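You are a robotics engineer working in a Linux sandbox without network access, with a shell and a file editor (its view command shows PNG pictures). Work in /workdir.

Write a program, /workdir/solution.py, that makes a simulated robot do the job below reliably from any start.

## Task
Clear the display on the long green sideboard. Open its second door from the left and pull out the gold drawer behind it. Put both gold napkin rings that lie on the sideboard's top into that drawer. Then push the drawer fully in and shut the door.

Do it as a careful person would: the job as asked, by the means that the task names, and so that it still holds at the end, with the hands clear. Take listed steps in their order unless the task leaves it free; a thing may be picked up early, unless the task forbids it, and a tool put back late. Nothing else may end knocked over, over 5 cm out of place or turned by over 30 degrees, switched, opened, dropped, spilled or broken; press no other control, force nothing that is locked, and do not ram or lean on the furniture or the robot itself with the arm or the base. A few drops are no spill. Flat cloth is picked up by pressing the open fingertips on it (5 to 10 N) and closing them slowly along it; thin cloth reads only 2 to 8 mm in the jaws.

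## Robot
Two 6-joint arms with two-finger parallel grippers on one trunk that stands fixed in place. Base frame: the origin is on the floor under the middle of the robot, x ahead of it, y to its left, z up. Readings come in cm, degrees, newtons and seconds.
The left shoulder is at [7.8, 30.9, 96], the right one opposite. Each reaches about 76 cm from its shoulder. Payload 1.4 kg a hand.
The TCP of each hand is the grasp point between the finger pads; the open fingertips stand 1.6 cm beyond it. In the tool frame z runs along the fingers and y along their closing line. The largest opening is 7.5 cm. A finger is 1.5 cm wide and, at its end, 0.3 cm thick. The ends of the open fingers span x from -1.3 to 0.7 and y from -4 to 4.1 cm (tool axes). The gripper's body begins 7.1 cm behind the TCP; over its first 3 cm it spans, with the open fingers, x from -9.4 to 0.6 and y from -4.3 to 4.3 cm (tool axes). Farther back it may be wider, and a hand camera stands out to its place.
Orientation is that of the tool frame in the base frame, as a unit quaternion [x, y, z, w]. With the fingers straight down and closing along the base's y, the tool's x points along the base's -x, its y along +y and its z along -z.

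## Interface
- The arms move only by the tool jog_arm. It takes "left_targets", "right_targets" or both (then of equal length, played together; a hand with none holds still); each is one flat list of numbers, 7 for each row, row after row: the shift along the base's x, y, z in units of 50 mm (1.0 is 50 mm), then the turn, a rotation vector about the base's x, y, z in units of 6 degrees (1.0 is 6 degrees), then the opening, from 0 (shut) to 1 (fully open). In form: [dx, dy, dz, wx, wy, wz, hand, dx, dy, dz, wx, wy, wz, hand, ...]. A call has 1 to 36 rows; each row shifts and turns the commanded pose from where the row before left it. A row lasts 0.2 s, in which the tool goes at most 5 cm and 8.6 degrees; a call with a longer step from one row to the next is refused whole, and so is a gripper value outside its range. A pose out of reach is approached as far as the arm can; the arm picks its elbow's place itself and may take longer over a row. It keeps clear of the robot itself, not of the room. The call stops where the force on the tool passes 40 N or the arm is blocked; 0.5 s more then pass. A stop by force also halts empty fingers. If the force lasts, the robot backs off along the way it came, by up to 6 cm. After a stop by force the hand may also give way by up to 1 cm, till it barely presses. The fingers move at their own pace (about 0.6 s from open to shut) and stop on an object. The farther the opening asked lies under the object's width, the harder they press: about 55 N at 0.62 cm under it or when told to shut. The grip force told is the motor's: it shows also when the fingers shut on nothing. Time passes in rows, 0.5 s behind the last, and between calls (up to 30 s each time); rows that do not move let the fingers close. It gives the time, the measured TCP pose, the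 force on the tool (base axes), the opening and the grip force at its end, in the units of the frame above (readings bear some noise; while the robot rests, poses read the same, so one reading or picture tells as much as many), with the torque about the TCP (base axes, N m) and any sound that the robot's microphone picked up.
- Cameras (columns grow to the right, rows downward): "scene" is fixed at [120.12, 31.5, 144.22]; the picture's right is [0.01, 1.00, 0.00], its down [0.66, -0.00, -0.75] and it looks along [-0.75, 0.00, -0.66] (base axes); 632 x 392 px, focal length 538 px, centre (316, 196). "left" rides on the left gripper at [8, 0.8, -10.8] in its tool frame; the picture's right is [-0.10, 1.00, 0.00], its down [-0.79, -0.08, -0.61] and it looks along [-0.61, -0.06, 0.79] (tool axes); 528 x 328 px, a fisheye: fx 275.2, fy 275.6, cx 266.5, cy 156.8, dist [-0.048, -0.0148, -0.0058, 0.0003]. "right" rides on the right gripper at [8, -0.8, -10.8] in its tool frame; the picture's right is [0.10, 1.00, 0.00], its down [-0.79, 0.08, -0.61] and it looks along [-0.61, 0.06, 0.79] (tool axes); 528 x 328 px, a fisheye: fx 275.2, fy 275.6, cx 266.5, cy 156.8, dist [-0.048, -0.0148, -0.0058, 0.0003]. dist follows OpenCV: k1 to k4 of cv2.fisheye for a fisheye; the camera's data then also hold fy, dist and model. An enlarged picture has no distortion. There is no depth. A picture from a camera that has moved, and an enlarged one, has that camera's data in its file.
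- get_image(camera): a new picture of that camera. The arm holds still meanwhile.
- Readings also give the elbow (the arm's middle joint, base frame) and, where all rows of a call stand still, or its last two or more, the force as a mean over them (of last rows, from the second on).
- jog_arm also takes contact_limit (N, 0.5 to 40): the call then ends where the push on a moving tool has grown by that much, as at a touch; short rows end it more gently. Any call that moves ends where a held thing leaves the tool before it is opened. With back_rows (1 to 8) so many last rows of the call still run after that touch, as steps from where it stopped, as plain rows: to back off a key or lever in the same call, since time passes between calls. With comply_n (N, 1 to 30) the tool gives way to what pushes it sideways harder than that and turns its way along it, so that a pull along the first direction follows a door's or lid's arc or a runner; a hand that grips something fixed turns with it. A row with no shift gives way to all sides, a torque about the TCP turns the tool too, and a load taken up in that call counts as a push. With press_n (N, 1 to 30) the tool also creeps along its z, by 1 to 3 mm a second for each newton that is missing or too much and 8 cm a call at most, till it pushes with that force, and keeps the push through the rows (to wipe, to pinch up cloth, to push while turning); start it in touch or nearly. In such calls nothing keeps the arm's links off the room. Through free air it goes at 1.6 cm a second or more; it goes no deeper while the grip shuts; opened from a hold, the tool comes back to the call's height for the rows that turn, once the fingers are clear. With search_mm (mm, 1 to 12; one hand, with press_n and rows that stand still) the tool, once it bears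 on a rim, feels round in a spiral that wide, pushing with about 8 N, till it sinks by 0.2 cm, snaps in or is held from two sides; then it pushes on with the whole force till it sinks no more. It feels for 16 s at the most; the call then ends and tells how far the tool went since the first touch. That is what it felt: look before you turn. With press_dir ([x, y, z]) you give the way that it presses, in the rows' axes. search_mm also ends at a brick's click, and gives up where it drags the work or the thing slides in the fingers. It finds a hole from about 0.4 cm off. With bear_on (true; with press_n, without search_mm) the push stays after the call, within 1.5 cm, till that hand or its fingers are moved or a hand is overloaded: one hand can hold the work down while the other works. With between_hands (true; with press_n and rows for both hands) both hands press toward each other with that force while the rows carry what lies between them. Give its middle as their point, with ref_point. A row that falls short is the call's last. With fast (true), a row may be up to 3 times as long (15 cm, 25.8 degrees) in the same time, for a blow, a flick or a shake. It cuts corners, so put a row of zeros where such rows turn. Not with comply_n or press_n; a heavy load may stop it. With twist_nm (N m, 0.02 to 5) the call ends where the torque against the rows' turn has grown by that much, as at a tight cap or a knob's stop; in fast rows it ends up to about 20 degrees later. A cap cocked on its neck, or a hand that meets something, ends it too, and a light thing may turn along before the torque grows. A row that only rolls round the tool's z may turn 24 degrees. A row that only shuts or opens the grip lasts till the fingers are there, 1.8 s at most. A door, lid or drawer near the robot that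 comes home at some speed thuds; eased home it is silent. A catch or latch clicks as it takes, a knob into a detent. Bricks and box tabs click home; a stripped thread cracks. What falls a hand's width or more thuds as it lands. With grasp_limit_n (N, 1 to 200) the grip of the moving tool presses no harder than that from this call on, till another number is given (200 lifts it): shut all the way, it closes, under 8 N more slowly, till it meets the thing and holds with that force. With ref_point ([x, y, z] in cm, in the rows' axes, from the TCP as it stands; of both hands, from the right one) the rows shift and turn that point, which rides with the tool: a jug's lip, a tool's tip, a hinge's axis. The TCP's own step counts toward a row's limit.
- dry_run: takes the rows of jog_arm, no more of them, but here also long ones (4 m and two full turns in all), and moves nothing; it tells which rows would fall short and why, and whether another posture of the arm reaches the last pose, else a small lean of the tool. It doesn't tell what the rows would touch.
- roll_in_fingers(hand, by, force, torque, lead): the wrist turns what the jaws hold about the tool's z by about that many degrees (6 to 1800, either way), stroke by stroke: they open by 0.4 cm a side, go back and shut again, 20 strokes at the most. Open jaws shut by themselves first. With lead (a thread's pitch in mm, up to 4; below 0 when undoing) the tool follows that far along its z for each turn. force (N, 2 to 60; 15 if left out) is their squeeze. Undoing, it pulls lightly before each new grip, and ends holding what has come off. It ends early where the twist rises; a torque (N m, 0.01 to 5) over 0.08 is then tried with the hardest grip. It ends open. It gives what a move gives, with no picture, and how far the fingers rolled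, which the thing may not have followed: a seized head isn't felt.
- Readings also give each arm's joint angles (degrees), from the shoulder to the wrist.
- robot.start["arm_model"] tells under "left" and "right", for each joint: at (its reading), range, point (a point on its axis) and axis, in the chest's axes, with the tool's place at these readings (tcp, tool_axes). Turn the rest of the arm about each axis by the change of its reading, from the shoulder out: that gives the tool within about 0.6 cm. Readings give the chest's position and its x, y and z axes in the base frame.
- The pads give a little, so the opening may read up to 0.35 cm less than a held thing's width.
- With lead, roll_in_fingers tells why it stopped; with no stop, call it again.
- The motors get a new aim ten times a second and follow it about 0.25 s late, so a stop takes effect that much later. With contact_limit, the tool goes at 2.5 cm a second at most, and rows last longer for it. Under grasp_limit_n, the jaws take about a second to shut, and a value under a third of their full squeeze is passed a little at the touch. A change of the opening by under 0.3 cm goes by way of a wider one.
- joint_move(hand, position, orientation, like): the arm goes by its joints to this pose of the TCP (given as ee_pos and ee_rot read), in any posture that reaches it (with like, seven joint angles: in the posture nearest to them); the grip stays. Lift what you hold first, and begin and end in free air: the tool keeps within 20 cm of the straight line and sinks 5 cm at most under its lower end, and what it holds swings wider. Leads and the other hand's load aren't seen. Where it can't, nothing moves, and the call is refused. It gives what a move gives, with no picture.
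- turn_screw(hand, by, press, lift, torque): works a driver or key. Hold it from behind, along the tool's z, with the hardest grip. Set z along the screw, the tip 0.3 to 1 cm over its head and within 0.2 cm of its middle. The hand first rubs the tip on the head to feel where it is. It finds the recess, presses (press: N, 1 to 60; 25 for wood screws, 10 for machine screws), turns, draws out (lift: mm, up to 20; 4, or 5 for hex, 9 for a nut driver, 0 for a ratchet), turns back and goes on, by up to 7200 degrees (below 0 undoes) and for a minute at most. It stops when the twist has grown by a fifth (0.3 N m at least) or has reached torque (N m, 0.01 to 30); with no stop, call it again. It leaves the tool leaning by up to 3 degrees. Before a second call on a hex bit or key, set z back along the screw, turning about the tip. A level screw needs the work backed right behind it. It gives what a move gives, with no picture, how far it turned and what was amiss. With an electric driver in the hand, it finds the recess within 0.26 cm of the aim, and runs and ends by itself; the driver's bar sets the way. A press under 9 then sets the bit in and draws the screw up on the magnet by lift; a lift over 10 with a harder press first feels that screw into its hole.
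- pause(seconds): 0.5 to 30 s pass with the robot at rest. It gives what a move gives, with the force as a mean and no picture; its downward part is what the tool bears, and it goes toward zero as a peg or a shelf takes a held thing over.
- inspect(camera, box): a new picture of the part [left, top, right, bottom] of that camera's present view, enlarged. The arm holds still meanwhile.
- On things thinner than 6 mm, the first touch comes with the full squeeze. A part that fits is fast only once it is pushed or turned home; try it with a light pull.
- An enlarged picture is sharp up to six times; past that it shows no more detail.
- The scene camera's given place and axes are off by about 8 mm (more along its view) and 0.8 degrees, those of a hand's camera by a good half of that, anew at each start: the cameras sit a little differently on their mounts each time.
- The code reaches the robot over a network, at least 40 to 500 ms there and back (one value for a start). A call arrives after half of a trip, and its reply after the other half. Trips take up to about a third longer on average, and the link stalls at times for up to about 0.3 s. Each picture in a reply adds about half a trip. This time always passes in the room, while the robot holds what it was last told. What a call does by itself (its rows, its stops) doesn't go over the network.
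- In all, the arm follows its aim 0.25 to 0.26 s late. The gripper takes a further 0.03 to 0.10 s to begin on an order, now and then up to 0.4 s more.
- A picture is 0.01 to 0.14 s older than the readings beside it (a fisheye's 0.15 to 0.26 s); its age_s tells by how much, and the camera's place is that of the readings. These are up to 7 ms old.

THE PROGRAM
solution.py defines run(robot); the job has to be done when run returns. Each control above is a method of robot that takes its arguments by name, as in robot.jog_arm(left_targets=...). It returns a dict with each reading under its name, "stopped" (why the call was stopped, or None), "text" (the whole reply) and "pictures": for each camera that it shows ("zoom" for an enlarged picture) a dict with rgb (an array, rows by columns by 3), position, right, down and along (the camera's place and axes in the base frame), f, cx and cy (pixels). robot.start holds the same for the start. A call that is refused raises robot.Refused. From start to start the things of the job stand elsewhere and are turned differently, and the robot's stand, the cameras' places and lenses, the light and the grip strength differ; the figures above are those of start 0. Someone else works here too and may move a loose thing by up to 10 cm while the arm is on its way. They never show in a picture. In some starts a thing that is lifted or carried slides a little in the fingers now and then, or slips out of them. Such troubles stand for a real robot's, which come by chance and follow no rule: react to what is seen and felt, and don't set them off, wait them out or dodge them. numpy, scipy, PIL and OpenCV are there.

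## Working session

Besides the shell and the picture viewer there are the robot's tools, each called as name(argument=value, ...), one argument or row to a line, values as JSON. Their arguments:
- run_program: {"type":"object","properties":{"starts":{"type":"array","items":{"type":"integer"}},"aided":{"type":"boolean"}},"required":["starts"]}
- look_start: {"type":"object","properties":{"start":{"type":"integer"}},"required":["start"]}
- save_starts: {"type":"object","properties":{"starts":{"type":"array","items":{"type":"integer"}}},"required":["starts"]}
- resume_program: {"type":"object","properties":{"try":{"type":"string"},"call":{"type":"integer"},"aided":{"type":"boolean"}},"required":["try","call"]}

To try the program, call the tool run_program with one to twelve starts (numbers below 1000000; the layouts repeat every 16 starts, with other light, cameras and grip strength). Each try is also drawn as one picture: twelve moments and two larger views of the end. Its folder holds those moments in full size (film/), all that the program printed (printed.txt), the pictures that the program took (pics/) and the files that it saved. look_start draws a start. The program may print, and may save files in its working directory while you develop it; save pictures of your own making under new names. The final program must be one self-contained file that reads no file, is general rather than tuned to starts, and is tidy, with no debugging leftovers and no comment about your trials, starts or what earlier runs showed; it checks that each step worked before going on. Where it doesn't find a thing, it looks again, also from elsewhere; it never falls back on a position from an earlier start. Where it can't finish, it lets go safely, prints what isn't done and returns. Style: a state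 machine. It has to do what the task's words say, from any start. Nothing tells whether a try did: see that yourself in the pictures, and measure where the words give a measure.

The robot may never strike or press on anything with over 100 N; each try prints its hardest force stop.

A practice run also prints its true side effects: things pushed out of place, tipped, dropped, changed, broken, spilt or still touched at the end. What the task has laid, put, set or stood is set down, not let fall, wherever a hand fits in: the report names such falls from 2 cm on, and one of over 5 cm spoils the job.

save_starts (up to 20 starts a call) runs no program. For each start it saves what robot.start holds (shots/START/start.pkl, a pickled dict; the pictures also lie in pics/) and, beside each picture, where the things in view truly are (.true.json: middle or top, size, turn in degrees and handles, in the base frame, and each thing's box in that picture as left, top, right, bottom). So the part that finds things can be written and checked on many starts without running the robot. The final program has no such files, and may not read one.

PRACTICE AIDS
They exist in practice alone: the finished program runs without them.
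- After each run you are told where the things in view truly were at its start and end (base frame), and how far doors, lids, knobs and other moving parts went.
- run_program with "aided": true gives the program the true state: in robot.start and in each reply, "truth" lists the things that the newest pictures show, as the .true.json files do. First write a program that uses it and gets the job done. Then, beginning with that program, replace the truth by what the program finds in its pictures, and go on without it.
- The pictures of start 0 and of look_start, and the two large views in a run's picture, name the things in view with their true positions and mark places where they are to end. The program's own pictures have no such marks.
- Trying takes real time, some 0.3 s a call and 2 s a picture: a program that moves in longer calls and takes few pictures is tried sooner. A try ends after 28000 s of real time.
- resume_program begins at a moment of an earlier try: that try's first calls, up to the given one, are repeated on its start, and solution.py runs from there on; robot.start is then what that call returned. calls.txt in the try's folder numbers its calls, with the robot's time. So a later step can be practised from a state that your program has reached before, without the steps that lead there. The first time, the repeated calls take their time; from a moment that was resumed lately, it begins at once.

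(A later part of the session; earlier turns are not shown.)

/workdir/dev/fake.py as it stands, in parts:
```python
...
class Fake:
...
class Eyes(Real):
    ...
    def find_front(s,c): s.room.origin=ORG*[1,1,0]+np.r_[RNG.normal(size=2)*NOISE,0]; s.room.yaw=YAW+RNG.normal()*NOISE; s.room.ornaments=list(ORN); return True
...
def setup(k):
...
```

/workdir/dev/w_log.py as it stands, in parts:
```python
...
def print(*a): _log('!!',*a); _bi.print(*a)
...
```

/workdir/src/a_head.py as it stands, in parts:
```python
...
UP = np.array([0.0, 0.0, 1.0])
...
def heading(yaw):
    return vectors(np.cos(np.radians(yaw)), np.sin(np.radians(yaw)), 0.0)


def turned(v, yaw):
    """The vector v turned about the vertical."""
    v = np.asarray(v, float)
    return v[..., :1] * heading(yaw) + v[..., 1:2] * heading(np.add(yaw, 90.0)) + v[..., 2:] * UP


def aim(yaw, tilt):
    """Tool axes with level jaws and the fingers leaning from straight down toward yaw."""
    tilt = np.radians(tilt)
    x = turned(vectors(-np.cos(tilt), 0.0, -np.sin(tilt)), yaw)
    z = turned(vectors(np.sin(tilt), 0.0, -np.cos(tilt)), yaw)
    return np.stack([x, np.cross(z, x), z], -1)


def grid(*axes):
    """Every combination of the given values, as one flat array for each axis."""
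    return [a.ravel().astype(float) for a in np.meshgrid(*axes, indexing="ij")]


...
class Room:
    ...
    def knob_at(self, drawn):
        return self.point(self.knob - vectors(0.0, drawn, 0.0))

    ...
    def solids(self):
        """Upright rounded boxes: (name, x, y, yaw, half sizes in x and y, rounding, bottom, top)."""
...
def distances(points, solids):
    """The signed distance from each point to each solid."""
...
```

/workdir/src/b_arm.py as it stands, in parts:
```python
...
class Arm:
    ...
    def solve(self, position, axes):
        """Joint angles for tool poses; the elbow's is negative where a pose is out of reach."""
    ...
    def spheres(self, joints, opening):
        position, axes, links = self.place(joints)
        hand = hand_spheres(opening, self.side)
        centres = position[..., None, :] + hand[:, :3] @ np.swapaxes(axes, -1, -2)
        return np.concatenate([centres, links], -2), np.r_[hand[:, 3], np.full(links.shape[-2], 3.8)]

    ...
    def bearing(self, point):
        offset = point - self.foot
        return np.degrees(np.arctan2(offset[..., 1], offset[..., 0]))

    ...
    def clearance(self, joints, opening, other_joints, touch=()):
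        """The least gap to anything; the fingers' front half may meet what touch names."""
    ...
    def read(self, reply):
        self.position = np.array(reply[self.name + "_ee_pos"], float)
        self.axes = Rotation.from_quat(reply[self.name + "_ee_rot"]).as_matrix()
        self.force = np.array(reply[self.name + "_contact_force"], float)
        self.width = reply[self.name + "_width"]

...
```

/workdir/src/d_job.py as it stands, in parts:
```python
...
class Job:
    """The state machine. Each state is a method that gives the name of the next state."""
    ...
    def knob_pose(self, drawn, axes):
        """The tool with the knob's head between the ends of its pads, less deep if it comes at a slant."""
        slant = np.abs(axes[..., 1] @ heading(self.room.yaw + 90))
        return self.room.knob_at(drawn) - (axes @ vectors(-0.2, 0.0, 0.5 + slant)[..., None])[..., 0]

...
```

```bash
cd /workdir; awk '/== pull_drawer/{p=1} /== find_rings/{if(p){c++; if(c>1) exit}} p' runs/033_start296010/log.txt | cut -c1-260 | head -120
```

```text
== pull_drawer #38
  #39 88s l n=17 [-12.7 -39.2  96.7] lag [ 0.   0.1 -0.2] F [0. 4. 1.] w 7.5 t2 e102 
  #40 95s r n=25 [23.2 -2.2 67.5] lag [-0.2  0.   0.2] F [ 1. -4.  8.] w 4.49 t85 e70 
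 -- measure_knob #42 [21.32  6.08 64.62] 
  #43 100s r n=5 [22.5  2.  65.7] lag [-0.3  0.1  0.9] F [ 3. -7.  8.] w 4.49 t86 e50 
  #44 101s r n=1 [22.8  1.9 64.7] lag [-0.3 -0.   0.7] F [ 1. -4.  4.] w 4.49 t86 e49 
 -- measure_knob #46 [21.16  6.11 64.4 ] 
  #47 104s r n=3 [22.6  2.8 64.7] lag [-0.3  0.1  0.8] F [ 4. -9.  9.] w 3.99 t86 e44 
  #48 106s r n=3 [22.3  3.4 64.5] lag [-0.3  0.2  0.8] F [ 2. -5.  4.] w 3.99 t86 e40 
  #49 108s r n=3 [22.   3.9 64.5] lag [-0.3  0.2  0.8] F [ 2. -5.  6.] w 3.99 t86 e36 
  #50 109s r n=3 [21.7  4.6 64.4] lag [-0.3  0.2  0.9] F [ 3. -5.  5.] w 3.99 t86 e32 
  #51 110s r n=3 [21.4  5.3 64.1] lag [-0.3  0.1  0.7] F [ 1. -3.  4.] w 3.99 t86 e24 
 -- measure_knob #53 [21.01  6.44 64.41] 
  #54 114s r n=2 [21.3  5.7 64.2] lag [-0.3  0.2  0.7] F [ 0. -1.  2.] w 3.99 t86 e21 
  #55 115s r n=3 [21.7  5.4 63.7] lag [0. 0. 0.] F [-1.  1. -2.] w 0.4 t85 e23 ['stopped in row 1 (right hand): the force on the tool passed its limit at 40 N (the readings are from after the stop); the commanded pose is now the measured one']
   end pull_drawer cpu 1.9 door 90.4 drawer 0.0 true [87.8, 0.0]
!! pull_drawer: the fingers missed the knob
  #56 117s r n=6 [24.6 -1.9 62.9] lag [ 0.6 -0.7 -1.4] F [ 0.  1. -3.] w 0.0 t83 e62 
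== pull_drawer #56
  #57 119s r n=1 [24.1 -1.1 64.2] lag [ 0.5 -0.2 -0.7] F [-1.  2. -5.] w 4.47 t85 e61 
 -- measure_knob #59 [20.76  5.93 64.34] 
  #60 122s r n=4 [22.2  2.2 65.4] lag [-0.   0.3  0.9] F [ 2. -2.  2.] w 4.47 t86 e48 
  #61 124s r n=1 [22.3  1.9 64.4] lag [0.1 0.3 0.7] F [ 2. -4.  5.] w 4.47 t86 e47 
 -- measure_knob #63 [20.79  5.92 64.42] 
  #64 127s r n=3 [22.   2.8 64.7] lag [0.1 0.4 1.1] F [ 3. -9.  9.] w 3.99 t86 e43 
  #65 129s r n=3 [21.6  3.4 64.4] lag [-0.1  0.4  1. ] F [ 4. -9.  9.] w 3.99 t86 e37 
  #66 130s r n=3 [21.2  4.2 64.3] lag [-0.3  0.3  1. ] F [ 3. -8.  8.] w 3.99 t86 e31 
  #67 132s r n=3 [21.   5.  64.2] lag [-0.4  0.2  0.9] F [ 0. -3.  3.] w 3.99 t86 e25 
 -- measure_knob #69 [20.99  6.45 64.46] 
  #70 136s r n=3 [21.3  5.6 64.2] lag [-0.3  0.2  0.8] F [ 0. -3.  4.] w 3.99 t86 e22 
  #71 138s r n=3 [21.7  5.4 63.6] lag [ 0.  -0.   0.2] F [ 3. -6.  5.] w 0.0 t85 e22 
   end pull_drawer cpu 0.5 door 90.4 drawer 0.0 true [87.8, -0.0]
!! pull_drawer: the fingers missed the knob
  #72 140s r n=6 [24.5 -1.9 62.7] lag [ 0.5 -0.7 -1.5] F [ 0.  1. -5.] w 0.0 t83 e61 
== pull_drawer #72
  #73 142s r n=1 [23.9 -1.1 64.4] lag [ 0.2 -0.2 -0.6] F [-0.  2. -4.] w 4.47 t85 e61 
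 -- measure_knob #75 [20.86  5.81 64.29] 
  #76 145s r n=3 [22.2  2.  65.3] lag [-0.1  0.3  0.9] F [ 3. -6.  7.] w 4.47 t86 e49 
  #77 146s r n=1 [22.3  1.8 64.6] lag [-0.1  0.3  0.9] F [ 5. -7.  9.] w 4.47 t86 e48 
 -- measure_knob #79 [20.89  5.86 64.39] 
  #80 150s r n=3 [22.   2.6 64.6] lag [-0.2  0.3  1. ] F [ 2. -4.  5.] w 3.99 t86 e43 
  #81 152s r n=3 [21.7  3.4 64.4] lag [-0.2  0.3  1. ] F [ 2. -5.  5.] w 3.99 t86 e38 
  #82 153s r n=3 [21.3  4.2 64.3] lag [-0.3  0.2  0.9] F [ 3. -7.  5.] w 3.99 t86 e32 
  #83 155s r n=4 [21.1  5.1 64.2] lag [-0.4  0.2  0.9] F [  4. -10.  10.] w 3.99 t86 e25 
 -- measure_knob #85 [21.03  6.38 64.39] 
  #86 158s r n=2 [21.3  5.7 64.3] lag [-0.4  0.4  1. ] F [ 3. -8.  6.] w 3.99 t86 e21 
  #87 160s r n=3 [21.9  5.5 63.7] lag [0. 0. 0.] F [ 3. -6.  3.] w 1.09 t85 e22 ['stopped in row 1 (right hand): the force on the tool passed its limit at 40 N (the readings are from after the stop); the commanded pose is now the measured one']
  #88 167s r n=30 [ 21.4 -18.3  64.7] lag [0.1 0.1 0. ] F [-3.  3. -6.] w 0.0 t56 e100 
  #89 168s r n=1 [ 21.4 -18.4  64.7] lag [ 0.1  0.1 -0. ] F [-0.  1. -3.] w 0.0 t56 e100 
  #90 170s r n=3 [ 21.3 -18.4  64.7] lag [-0. -0. -0.] F [ 0.  0. -1.] w 4.56 t56 e100 
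  #91 171s r n=4 [ 22.3 -21.2  66.4] lag [ 0.  -0.1 -0.3] F [-1.  3. -5.] w 4.56 t55 e109 
 -- measure_knob #93 raised 
   end pull_drawer cpu 0.7 door 90.4 drawer 23.9 true [87.8, -0.0]
!! pull_drawer: the drawer's knob is not seen
  #94 176s r n=6 [ 23.3 -24.   72.7] lag [-0.2  0.3  0.1] F [-1.  4. -5.] w 4.56 t55 e121 
== pull_drawer #94
  #95 179s r n=8 [ 22.1 -13.4  81.2] lag [-0.4  0.1  0.8] F [-1.  1. -0.] w 7.5 t22 e51 
 -- survey #97 [[(([16.6, 10.8, 74.9]), 'flat')], []] orn [([-10.,  23.])] co [] TRUE [([17.7,  9.9, 77.2]), ([-7.6, 14.7, 77.2])]
   end pull_drawer cpu 1.2 door 90.4 drawer 23.9 true [87.8, -0.0]
== find_rings #97
 -- survey #99 [[(([16.6, 10.7, 75. ]), 'flat')], []] orn [([-10.,  23.])] co [] TRUE [([17.7,  9.9, 77.2]), ([-7.6, 14.7, 77.2])]
   end find_rings cpu 0.3 door 90.4 drawer 23.9 true [87.8, -0.0]
== pick_ring #99
  #100 188s r n=20 [ 66.2 -45.9  97.4] lag [-0.1 -0.1  0.5] F [4. 4. 3.] w 7.5 t3 e102 
  #101 193s l n=16 [14.4  4.8 84.6] lag [-0.1 -0.3 -0. ] F [ -5. -10.   3.] w 6.8 t69 e61 
 -- measure_ring #103 None 
   end pick_ring cpu 0.3 door 90.4 drawer 23.9 true [87.8, -0.0]
```

```bash
cd /workdir; cat runs/032_start751021/printed.txt; cat runs/032_start751021/calls.txt | cut -c1-110 | sed -n 60,150p; ls runs/032_start751021 runs/032_start751021/pics | head -80
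```

```text
stow_ring: the left arm was stopped (stopped in row 9 (left hand): the held thing left the tool; the commanded pose is now the measured one)
stow_ring: the left arm was stopped (stopped in row 10 (left hand): the held thing left the tool; the commanded pose is now the measured one)
pick_ring: a ring is out of reach
The job is done.
60 130.9 s pause
61 131.2 s get_image
62 133.2 s pause
63 133.5 s get_image
64 138.0 s jog_arm
65 139.3 s pause
66 139.6 s get_image
67 141.5 s jog_arm
68 142.9 s pause
69 143.2 s get_image
70 145.8 s jog_arm
71 146.8 s jog_arm
72 147.9 s jog_arm
73 149.5 s jog_arm
74 151.9 s jog_arm
75 154.4 s jog_arm
76 155.8 s pause
77 156.1 s get_image
78 160.3 s jog_arm
79 161.6 s pause
80 161.9 s get_image
81 163.5 s pause
82 163.9 s get_image
83 165.8 s jog_arm
84 167.1 s pause
85 167.4 s get_image
86 169.4 s jog_arm
87 170.5 s jog_arm
88 171.8 s pause
89 172.2 s get_image
90 174.9 s jog_arm
91 176.6 s jog_arm
92 179.2 s jog_arm
93 181.9 s jog_arm
94 183.3 s pause
95 183.6 s get_image
96 185.3 s pause
97 185.6 s get_image
98 191.8 s jog_arm
99 197.4 s jog_arm
100 198.7 s pause
101 199.1 s get_image
102 203.8 s jog_arm
103 205.1 s pause
104 205.5 s get_image
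105 207.1 s pause
106 207.5 s get_image
107 215.3 s jog_arm
108 218.4 s jog_arm
109 219.7 s pause
110 220.1 s get_image
111 224.8 s jog_arm
112 230.4 s jog_arm
113 231.8 s pause
114 232.1 s get_image
115 239.1 s jog_arm
116 242.2 s jog_arm
117 243.5 s pause
118 243.8 s get_image
119 247.8 s jog_arm
120 253.5 s jog_arm
121 254.8 s pause
122 255.2 s get_image
123 256.8 s pause
124 257.2 s get_image
125 258.9 s pause
126 259.2 s get_image
127 264.3 s jog_arm
128 265.6 s pause
129 266.0 s get_image
130 267.6 s pause
131 267.9 s get_image
132 275.2 s jog_arm
133 278.3 s jog_arm
134 279.6 s pause
135 280.0 s get_image
136 284.7 s jog_arm
137 290.5 s jog_arm
138 291.8 s pause
139 292.2 s get_image
140 293.7 s pause
141 294.1 s get_image
142 295.7 s pause
143 296.1 s get_image
144 303.3 s jog_arm
145 304.7 s pause
146 305.0 s get_image
147 306.6 s pause
148 306.9 s get_image
149 316.2 s jog_arm
150 319.5 s jog_arm
runs/032_start751021:
calls.txt
film
film.png
pics
printed.txt
solution.py

runs/032_start751021/pics:
000_left.json
000_left.png
000_right.json
000_right.png
000_scene.json
000_scene.png
002_scene.json
002_scene.png
007_scene.json
007_scene.png
010_left.json
010_left.png
014_left.json
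014_left.png
027_left.json
027_left.png
045_right.json
045_right.png
051_left.json
051_left.png
056_left.json
056_left.png
064_left.json
064_left.png
072_left.json
072_left.png
078_left.json
078_left.png
080_left.json
080_left.png
084_left.json
084_left.png
087_left.json
087_left.png
097_left.json
097_left.png
100_left.json
100_left.png
103_left.json
103_left.png
106_left.json
106_left.png
110_left.json
110_left.png
118_left.json
118_left.png
120_scene.json
120_scene.png
125_right.json
125_right.png
128_right.json
128_right.png
130_right.json
130_right.png
135_left.json
135_left.png
140_right.json
140_right.png
145_left.json
145_left.png
149_right.json
149_right.png
152_right.json
152_right.png
154_scene.json
154_scene.png
157_right.json
157_right.png
159_right.json
159_right.png
164_left.json
```

```bash
cd /workdir; cat > dev/t_grips.py <<'E'
import glob,re,sys
for f in sorted(glob.glob('runs/0[23]*/log.txt')):
    L=open(f).read().split('\n'); on=False; out=[]; prev=None
    for i,l in enumerate(L):
        if l.startswith('== '): on=l.startswith(('== pull_drawer','== grip_knob'))
        m=re.search(r' w ([\d.]+) t(\d+) e(-?\d+)',l)
        if on and m:
            w=float(m[1])
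            if prev is not None and prev>2.4 and w<2.4:
                nxt=re.search(r' w ([\d.]+) ',L[i+1])
                out.append(f"{w}{'!' if 'passed' in l else ''}->{nxt[1] if nxt else '-'} e{m[3]}")
            prev=w
    if out:
        s=int(f.split('start')[1].split('/')[0]); print(f.split('/')[1][:3],s%16,*out,end=' | ')
E
python3 dev/t_grips.py
```

```text
020 11 1.75->1.68 e70 | 020 10 0.0->- e16 | 022 10 0.0->- e20 1.68->1.71 e20 | 022 2 1.73->1.73 e58 | 022 9 1.67->1.84 e84 | 022 10 0.0->- e24 0.0->- e20 0.0->- e18 0.0->- e17 1.67->1.67 e21 | 023 10 0.0->- e26 0.0->- e25 0.0->- e26 0.0->- e27 0.0->- e26 0.0->- e26 | 023 2 1.73->1.73 e59 | 023 10 0.0->- e26 0.0->- e27 1.67->1.58 e25 | 024 10 1.65->1.71 e19 | 024 10 1.65->1.67 e17 | 024 10 1.67->1.58 e20 | 027 0 1.69->1.66 e55 | 027 1 1.75->1.73 e68 | 027 2 1.76->1.74 e59 | 027 4 1.74->1.74 e70 | 027 5 1.75->1.69 e72 | 027 6 1.71->1.68 e62 | 027 8 1.73->1.65 e72 | 027 9 1.65->1.57 e85 | 027 12 1.76->1.64 e66 | 027 13 1.7->1.65 e58 | 027 14 1.75->1.65 e60 | 027 15 1.76->1.74 e49 | 030 11 1.74->1.68 e72 | 030 14 1.74->1.66 e60 | 033 10 1.64->1.68 e16 | 033 10 0.4!->- e23 0.0->- e22 1.09!->0.0 e22 | 033 13 1.71->1.65 e59 | 
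```

```bash
cd /workdir; cat > dev/t_roll.py <<'E'
import sys; sys.argv=sys.argv[:1]
exec(open('dev/fake.py').read().split("if __name__")[0])
for k in (10,15,0):
    st=setup(k); J=Job(Fake(st)); J.eyes.find_front('scene'); room=J.room; room.door=88.
    print('layout',k,'yaw',YAW,'knob',room.knob_at(0.0))
    arm=min(J.arms,key=lambda a:np.linalg.norm(a.foot-room.knob_at(0.0)))
    print(arm.name,'bearing-normal',arm.bearing(room.knob_at(0.0))-room.yaw-90)
    for sw in (0,10,15,25,-10,-25):
      for tilt in (65,75,85):
        o=[]
        for roll in (-90,-60,-45,-30,0,30,45,60,90):
            axes=aim(room.yaw+90+sw,tilt)@Rotation.from_rotvec([0,0,np.radians(roll)]).as_matrix()
            p=J.knob_pose(0.0,axes); q=arm.solve(p,axes); g=arm.clearance(q,3.0,arm.other.home,("knob","drawer","carcass"))
            o.append(f'{q[2]:4.0f}/{q[3]:3.0f}/{q[4]:3.0f}/{q[5]:4.0f}/{g:4.1f}')
        if k==10: print(f'{sw:3d} {tilt}',*o,sep=' |')
E
python3 dev/t_roll.py
```

```text
layout 10 yaw -90.0 knob [69.4 -0.9 66.8]
right bearing-normal 24.61734087401223
  0 65 |  -9/  5/-31/ -74/-1.7 |  -7/  5/-30/ -44/-2.1 |  -5/  3/-30/ -30/-1.6 |  -3/  1/-29/ -15/-1.5 |  16/-10/-27/  14/-0.9 |  30/-19/-26/  43/-1.1 |  34/-22/-25/  58/-1.0 |  37/-24/-25/  73/-0.7 |  39/-28/-25/ 102/ 0.6
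  0 75 | -12/ -8/-34/ -80/-2.2 |  -7/-12/-33/ -50/-1.8 |  -3/-15/-33/ -35/-1.0 |   8/-22/-32/ -20/-0.2 |  24/-30/-30/   9/-0.0 |  33/-36/-28/  38/-0.2 |  35/-39/-28/  53/-0.1 |  37/-40/-27/  68/ 0.1 |  35/-42/-27/  98/ 1.3
  0 85 | -24/-13/-36/ -86/-0.3 | -15/-20/-35/ -56/-1.5 | -10/-25/-34/ -42/-2.3 |  -4/-30/-34/ -27/-0.6 |  18/-44/-32/   3/ 0.9 |  27/-49/-30/  33/ 0.5 |  28/-51/-29/  48/ 0.5 |  27/-52/-29/  63/ 0.8 |  20/-50/-28/  93/ 1.0
 10 65 |  20/-18/-21/ -80/ 0.5 |  21/-17/-20/ -50/-0.3 |  23/-17/-19/ -36/-0.7 |  25/-18/-18/ -21/-1.0 |  29/-20/-16/   8/-1.0 |  33/-23/-15/  37/-1.2 |  36/-26/-14/  52/-1.3 |  39/-28/-13/  66/-1.2 |  41/-32/-13/  96/ 0.0
 10 75 |  12/-30/-22/ -84/ 1.3 |  22/-33/-22/ -54/ 0.3 |  26/-34/-21/ -39/-0.0 |  29/-35/-20/ -24/-0.1 |  35/-38/-18/   5/-0.3 |  37/-40/-16/  34/-0.3 |  38/-42/-15/  49/-0.5 |  39/-43/-15/  64/-0.4 |  37/-45/-14/  94/ 1.0
 10 85 | -10/-29/-23/ -88/-1.9 |  -1/-36/-23/ -58/-0.2 |  16/-44/-22/ -43/ 0.6 |  23/-48/-21/ -28/ 0.5 |  31/-52/-19/   2/ 0.7 |  33/-54/-17/  32/ 0.5 |  33/-54/-16/  46/ 0.4 |  31/-54/-15/  61/ 0.5 |  23/-53/-15/  91/ 0.9
 15 65 |  28/-24/-15/ -83/ 0.5 |  29/-22/-14/ -53/-0.2 |  30/-22/-14/ -38/-0.6 |  30/-21/-13/ -24/-1.0 |  32/-22/-11/   5/-1.1 |  34/-24/ -9/  34/-1.3 |  36/-26/ -8/  49/-1.5 |  38/-28/ -8/  64/-1.1 |  41/-32/ -7/  93/-0.4
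 15 75 |  23/-37/-16/ -85/ 1.2 |  29/-38/-16/ -56/ 0.3 |  32/-38/-15/ -41/-0.0 |  34/-39/-14/ -26/-0.1 |  38/-40/-12/   3/-0.4 |  38/-42/-10/  33/-0.3 |  38/-42/ -9/  47/-0.6 |  38/-43/ -8/  62/-0.6 |  37/-45/ -8/  92/ 0.6
 15 85 |  -4/-36/-17/ -88/-0.6 |  18/-47/-16/ -59/ 1.0 |  24/-49/-16/ -44/ 0.6 |  29/-51/-15/ -29/ 0.5 |  34/-54/-13/   1/ 0.5 |  35/-55/-10/  31/ 0.5 |  33/-55/ -9/  46/ 0.4 |  31/-55/ -9/  61/ 0.3 |  23/-53/ -8/  91/ 0.9
 25 65 |  37/-30/ -4/ -88/ 0.4 |  37/-28/ -3/ -59/-0.1 |  37/-27/ -2/ -44/-0.5 |  37/-26/ -2/ -29/-1.1 |  35/-24/  0/  -0/-1.5 |  34/-24/  2/  29/-1.9 |  33/-24/  3/  43/-1.7 |  34/-26/  4/  58/-1.9 |  36/-30/  4/  88/-1.3
 25 75 |  33/-43/ -4/ -89/ 1.1 |  38/-43/ -3/ -59/ 0.4 |  39/-43/ -3/ -44/-0.0 |  40/-43/ -2/ -30/-0.2 |  40/-42/  0/  -0/-0.6 |  38/-42/  3/  29/-0.9 |  37/-41/  4/  44/-0.9 |  34/-41/  4/  59/-1.0 |  32/-43/  5/  89/-0.5
 25 85 |  16/-49/ -4/ -90/ 0.9 |  29/-54/ -3/ -60/ 1.0 |  33/-55/ -3/ -45/ 0.6 |  36/-55/ -2/ -30/ 0.4 |  37/-56/  1/  -0/ 0.2 |  35/-55/  3/  30/ 0.1 |  32/-54/  4/  45/ 0.1 |  28/-53/  4/  60/ 0.0 |  15/-49/  5/  90/ 0.7
-10 65 | -28/ 30/-41/ -66/ 2.0 | -26/ 29/-40/ -37/ 0.6 | -23/ 26/-40/ -22/-0.7 | -19/ 22/-39/  -8/-1.5 |  -7/ 10/-38/  21/-1.7 |  18/ -8/-37/  50/-1.0 |  26/-13/-36/  65/-0.7 |  30/-16/-36/  80/-0.3 |  32/-20/-36/ 110/ 0.5
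-10 75 | -30/ 15/-45/ -74/ 0.8 | -24/ 10/-44/ -45/ 0.2 | -20/  6/-44/ -30/-1.9 | -14/  1/-43/ -16/-2.4 |  -2/-12/-42/  14/-0.5 |  23/-27/-40/  43/-0.1 |  28/-31/-40/  58/-0.0 |  30/-33/-40/  73/ 0.3 |  28/-35/-39/ 103/ 1.3
-10 85 | -42/  8/-47/ -85/-0.3 | -33/ -0/-47/ -55/ 0.2 | -26/ -6/-46/ -40/ 0.4 | -19/-13/-46/ -25/-1.9 |  -6/-26/-44/   5/-0.9 |  12/-40/-43/  35/ 0.5 |  16/-43/-42/  50/ 0.6 |  16/-44/-42/  64/ 0.9 |  -1/-37/-41/  94/-0.6
-25 65 | -66/ 82/-54/ -50/ 2.5 | -61/ 78/-53/ -22/ 2.9 | -56/ 73/-53/  -7/ 3.0 | -49/ 65/-52/   7/ 3.1 | -32/ 48/-51/  36/ 3.1 | -17/ 31/-51/  65/-1.3 | -11/ 24/-51/  80/-1.9 |  -7/ 19/-51/  95/-1.5 |  -5/ 15/-51/ 125/-1.1
-25 75 | -65/ 62/-60/ -62/ 1.3 | -58/ 55/-59/ -33/ 1.9 | -51/ 49/-59/ -19/ 2.1 | -43/ 41/-59/  -4/ 2.1 | -26/ 23/-58/  25/ 2.1 | -13/  8/-57/  54/-2.1 |  -8/  2/-57/  69/-1.7 |  -6/ -2/-57/  84/-1.3 |  -7/ -2/-57/ 114/-1.2
-25 85 | -75/ 47/-63/ -80/-0.1 | -64/ 37/-63/ -50/ 0.4 | -56/ 29/-63/ -35/ 0.5 | -47/ 21/-63/ -20/ 0.7 | -30/  4/-62/   9/ 0.8 | -18/-10/-61/  39/-2.1 | -15/-14/-60/  54/-1.6 | -14/-17/-60/  69/-1.6 | -19/-14/-60/  99/-2.3
layout 15 yaw -45.0 knob [56.8 13.1 66.8]
left bearing-normal -63.393845359805084
layout 0 yaw 0.0 knob [55.9 64.4 66.8]
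left bearing-normal -55.39159926655859
```

```bash
cd /workdir; cat > dev/t_roll.py <<'E'
import sys; sys.argv=sys.argv[:1]
exec(open('dev/fake.py').read().split("if __name__")[0])
st=setup(10); J=Job(Fake(st)); J.eyes.find_front('scene'); room=J.room; room.door=88.
arm=J.arms[1]
sw,tilt,roll=grid(np.arange(-10,41,5),np.arange(60,96,5),np.arange(-90,91,15))
axes=aim(room.yaw+90+sw,tilt)@Rotation.from_rotvec(np.radians(roll)[:,None]*UP).as_matrix()
nt=heading(room.yaw+90)@axes
w=2.7
cor=np.array([(x,s*(w/2+.3),z) for x,z in((-0.94,1.16),(0.43,1.66),(0.85,1.22),(-3.13,-2.03)) for s in(-1,1)])
zk=np.maximum(((cor@nt.T).max(0)-1.45)/nt[:,2],0.3)
p=room.knob_at(0.0)-axes[...,2]*zk[:,None]
q=arm.solve(p,axes); q2=arm.solve(p+turned([0.3,1.3,-2.4],room.yaw),axes)
g=arm.clearance(arm.solve(p-0.3*axes[...,2],axes),4.0,arm.other.home,("knob","drawer","carcass"))
score=np.minimum(q2[:,2],30)/10-3*zk+np.minimum(g,1.5)
for k in list(np.argsort(-score)[:16])+list(np.flatnonzero((roll==0)&(tilt==85)&(sw>=10)&(sw<=25))): print(sw[k],tilt[k],roll[k],'zk %.2f'%zk[k],q[k],'e2 %.0f'%q2[k,2],'gap %.1f'%g[k])
E
python3 dev/t_roll.py; grep -h -A1 "measure_knob" runs/02[234]*/log.txt runs/033*/log.txt | grep measure_knob | awk '{print $4,$5,$6,$7}' | head -0; for r in runs/02[0234]_* runs/033_*; do s=${r##*start}; if [ $((s%16)) = 10 ]; then echo $r $(grep -m2 measure_knob $r/log.txt | tail -1); fi; done
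```

```text
15.0 80.0 15.0 zk 0.39 [ 26.3  97.4  36.1 -47.1 -11.1  17. ] e2 17 gap 0.2
15.0 75.0 30.0 zk 0.30 [ 25.   95.1  36.8 -40.4  -9.7  32.6] e2 19 gap -0.4
5.0 75.0 90.0 zk 0.56 [ 26.2 100.   36.  -43.7 -20.4  95.7] e2 15 gap 0.7
5.0 70.0 90.0 zk 0.67 [ 26.   95.9  39.2 -37.6 -19.7  97.5] e2 23 gap 0.3
0.0 70.0 90.0 zk 0.72 [ 27.6  96.2  38.1 -35.7 -25.8 100.2] e2 21 gap 0.6
10.0 75.0 90.0 zk 0.50 [ 24.5 100.1  36.  -44.4 -14.   93.8] e2 15 gap 0.5
15.0 80.0 30.0 zk 0.30 [ 25.2  98.   35.9 -47.6 -10.   31.8] e2 16 gap -0.2
10.0 75.0 15.0 zk 0.30 [ 27.5  95.5  34.4 -38.  -16.9  19.7] e2 15 gap -0.1
15.0 75.0 15.0 zk 0.30 [ 26.1  94.9  35.9 -39.3 -10.7  17.9] e2 18 gap -0.4
10.0 70.0 90.0 zk 0.61 [ 24.4  96.1  39.2 -38.4 -13.5  95. ] e2 22 gap 0.1
10.0 75.0 45.0 zk 0.30 [ 25.6  95.9  36.9 -41.  -15.   49.1] e2 19 gap -0.5
0.0 75.0 90.0 zk 0.60 [ 27.8 100.3  34.8 -42.  -26.8  97.8] e2 13 gap 1.0
10.0 80.0 15.0 zk 0.30 [ 27.7  98.3  33.9 -45.4 -17.4  18.2] e2 12 gap 0.2
10.0 75.0 30.0 zk 0.30 [ 26.5  95.4  36.  -39.5 -15.9  34.4] e2 18 gap -0.4
35.0 75.0 -90.0 zk 0.58 [ 26.1 100.1  36.1 -44.8   8.6 -92.3] e2 16 gap 0.6
35.0 70.0 -90.0 zk 0.70 [ 26.1  96.1  39.2 -38.8   8.3 -93.1] e2 23 gap 0.3
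10.0 85.0 0.0 zk 0.44 [ 29.1 102.4  29.8 -50.7 -19.    1.7] e2 -2 gap 0.5
15.0 85.0 0.0 zk 0.56 [ 27.6 100.9  33.5 -53.1 -12.6   1.1] e2 9 gap 0.4
20.0 85.0 0.0 zk 0.68 [ 26.1 100.   35.9 -54.6  -6.1   0.5] e2 15 gap 0.2
25.0 85.0 0.0 zk 0.79 [ 24.5  99.5  37.1 -55.3   0.5  -0. ] e2 17 gap -0.0
runs/020_start42 -- measure_knob #47 [20.69 5.79 64.75]
runs/022_start10 -- measure_knob #44 [20.97 5.8 64.35]
runs/022_start42 -- measure_knob #44 [20.99 5.76 64.35]
runs/023_start10 -- measure_knob #44 [21.09 5.54 64.34]
runs/023_start42 -- measure_knob #44 [21.06 5.68 64.33]
runs/024_start10 -- measure_knob #44 [20.92 5.99 64.42]
runs/024_start26 -- measure_knob #46 [21.07 6.2 64.59]
runs/024_start42 -- measure_knob #45 [20.79 6.33 64.6 ]
runs/033_start130090 -- measure_knob #43 [21.14 6.48 64.57]
runs/033_start296010 -- measure_knob #46 [21.16 6.11 64.4 ]
```

```bash
cd /workdir; cat >> dev/t_roll.py <<'E'
print()
S=room.solids()
for s_,t_,r_ in ((25,85,0),(15,80,15),(15,75,30),(10,70,45)):
    k=np.flatnonzero((sw==s_)&(tilt==t_)&(roll==r_))[0]
    c,rad=arm.spheres(arm.solve(p[k]-0.3*axes[k,:,2],axes[k]),4.0); G=distances(c,S)-rad[:,None]
    tool=(c-p[k])@axes[k]
    print(s_,t_,r_,[(S[j][0],round(float(G[:,j].min()),1),tool[G[:,j].argmin()]) for j in np.argsort(G.min(0))[:7]])
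E
python3 dev/t_roll.py | tail -4
```

```text
25 85 0 [('drawer', -0.1, array([-1. , -2.3,  1. ])), ('top', -0.0, array([-4.1, -2.9, -3.7])), ('knob', 0.8, array([-1. , -2.3,  1. ])), ('carcass', 0.9, array([-1. , -2.3,  1. ])), ('drawer floor', 2.1, array([ 0.4, -2.3,  1. ])), ('robot', 4.4, array([-22.3,   0.3, -56.1])), ('door', 9.1, array([ -8.7,   0.1, -29. ]))]
15 80 15 [('drawer', -0.1, array([-1. , -2.3,  1. ])), ('top', 0.2, array([-5.1, -3.1, -4.9])), ('knob', 0.7, array([ 0.4, -2.3,  1. ])), ('carcass', 0.9, array([-1. , -2.3,  1. ])), ('drawer floor', 1.5, array([ 0.4, -2.3,  1. ])), ('robot', 4.8, array([-19.6,  -3.7, -57.5])), ('door', 11.1, array([ -8.5,  -1.3, -29.3]))]
15 75 30 [('top', -0.4, array([-3.3,  2.8, -2.5])), ('drawer', -0.1, array([-1. , -2.3,  1. ])), ('knob', 0.7, array([ 0.4, -2.3,  1. ])), ('carcass', 0.9, array([-1. , -2.3,  1. ])), ('drawer floor', 1.1, array([ 0.4, -2.3,  1. ])), ('robot', 5.4, array([-16.1,  -1.1, -59. ])), ('door', 11.2, array([ -8.1,  -0.3, -29.7]))]
10 70 45 [('top', -1.0, array([-4.1,  2.9, -3.7])), ('drawer', -0.1, array([-1. ,  2.3,  1. ])), ('knob', 0.7, array([-1. ,  2.3,  1. ])), ('carcass', 0.9, array([-1. ,  2.3,  1. ])), ('drawer floor', 1.1, array([ 0.4, -2.3,  1. ])), ('robot', 5.8, array([-15.8,  -3.4, -59.1])), ('door', 12.2, array([ -8.4,  -0.4, -29.8]))]
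```

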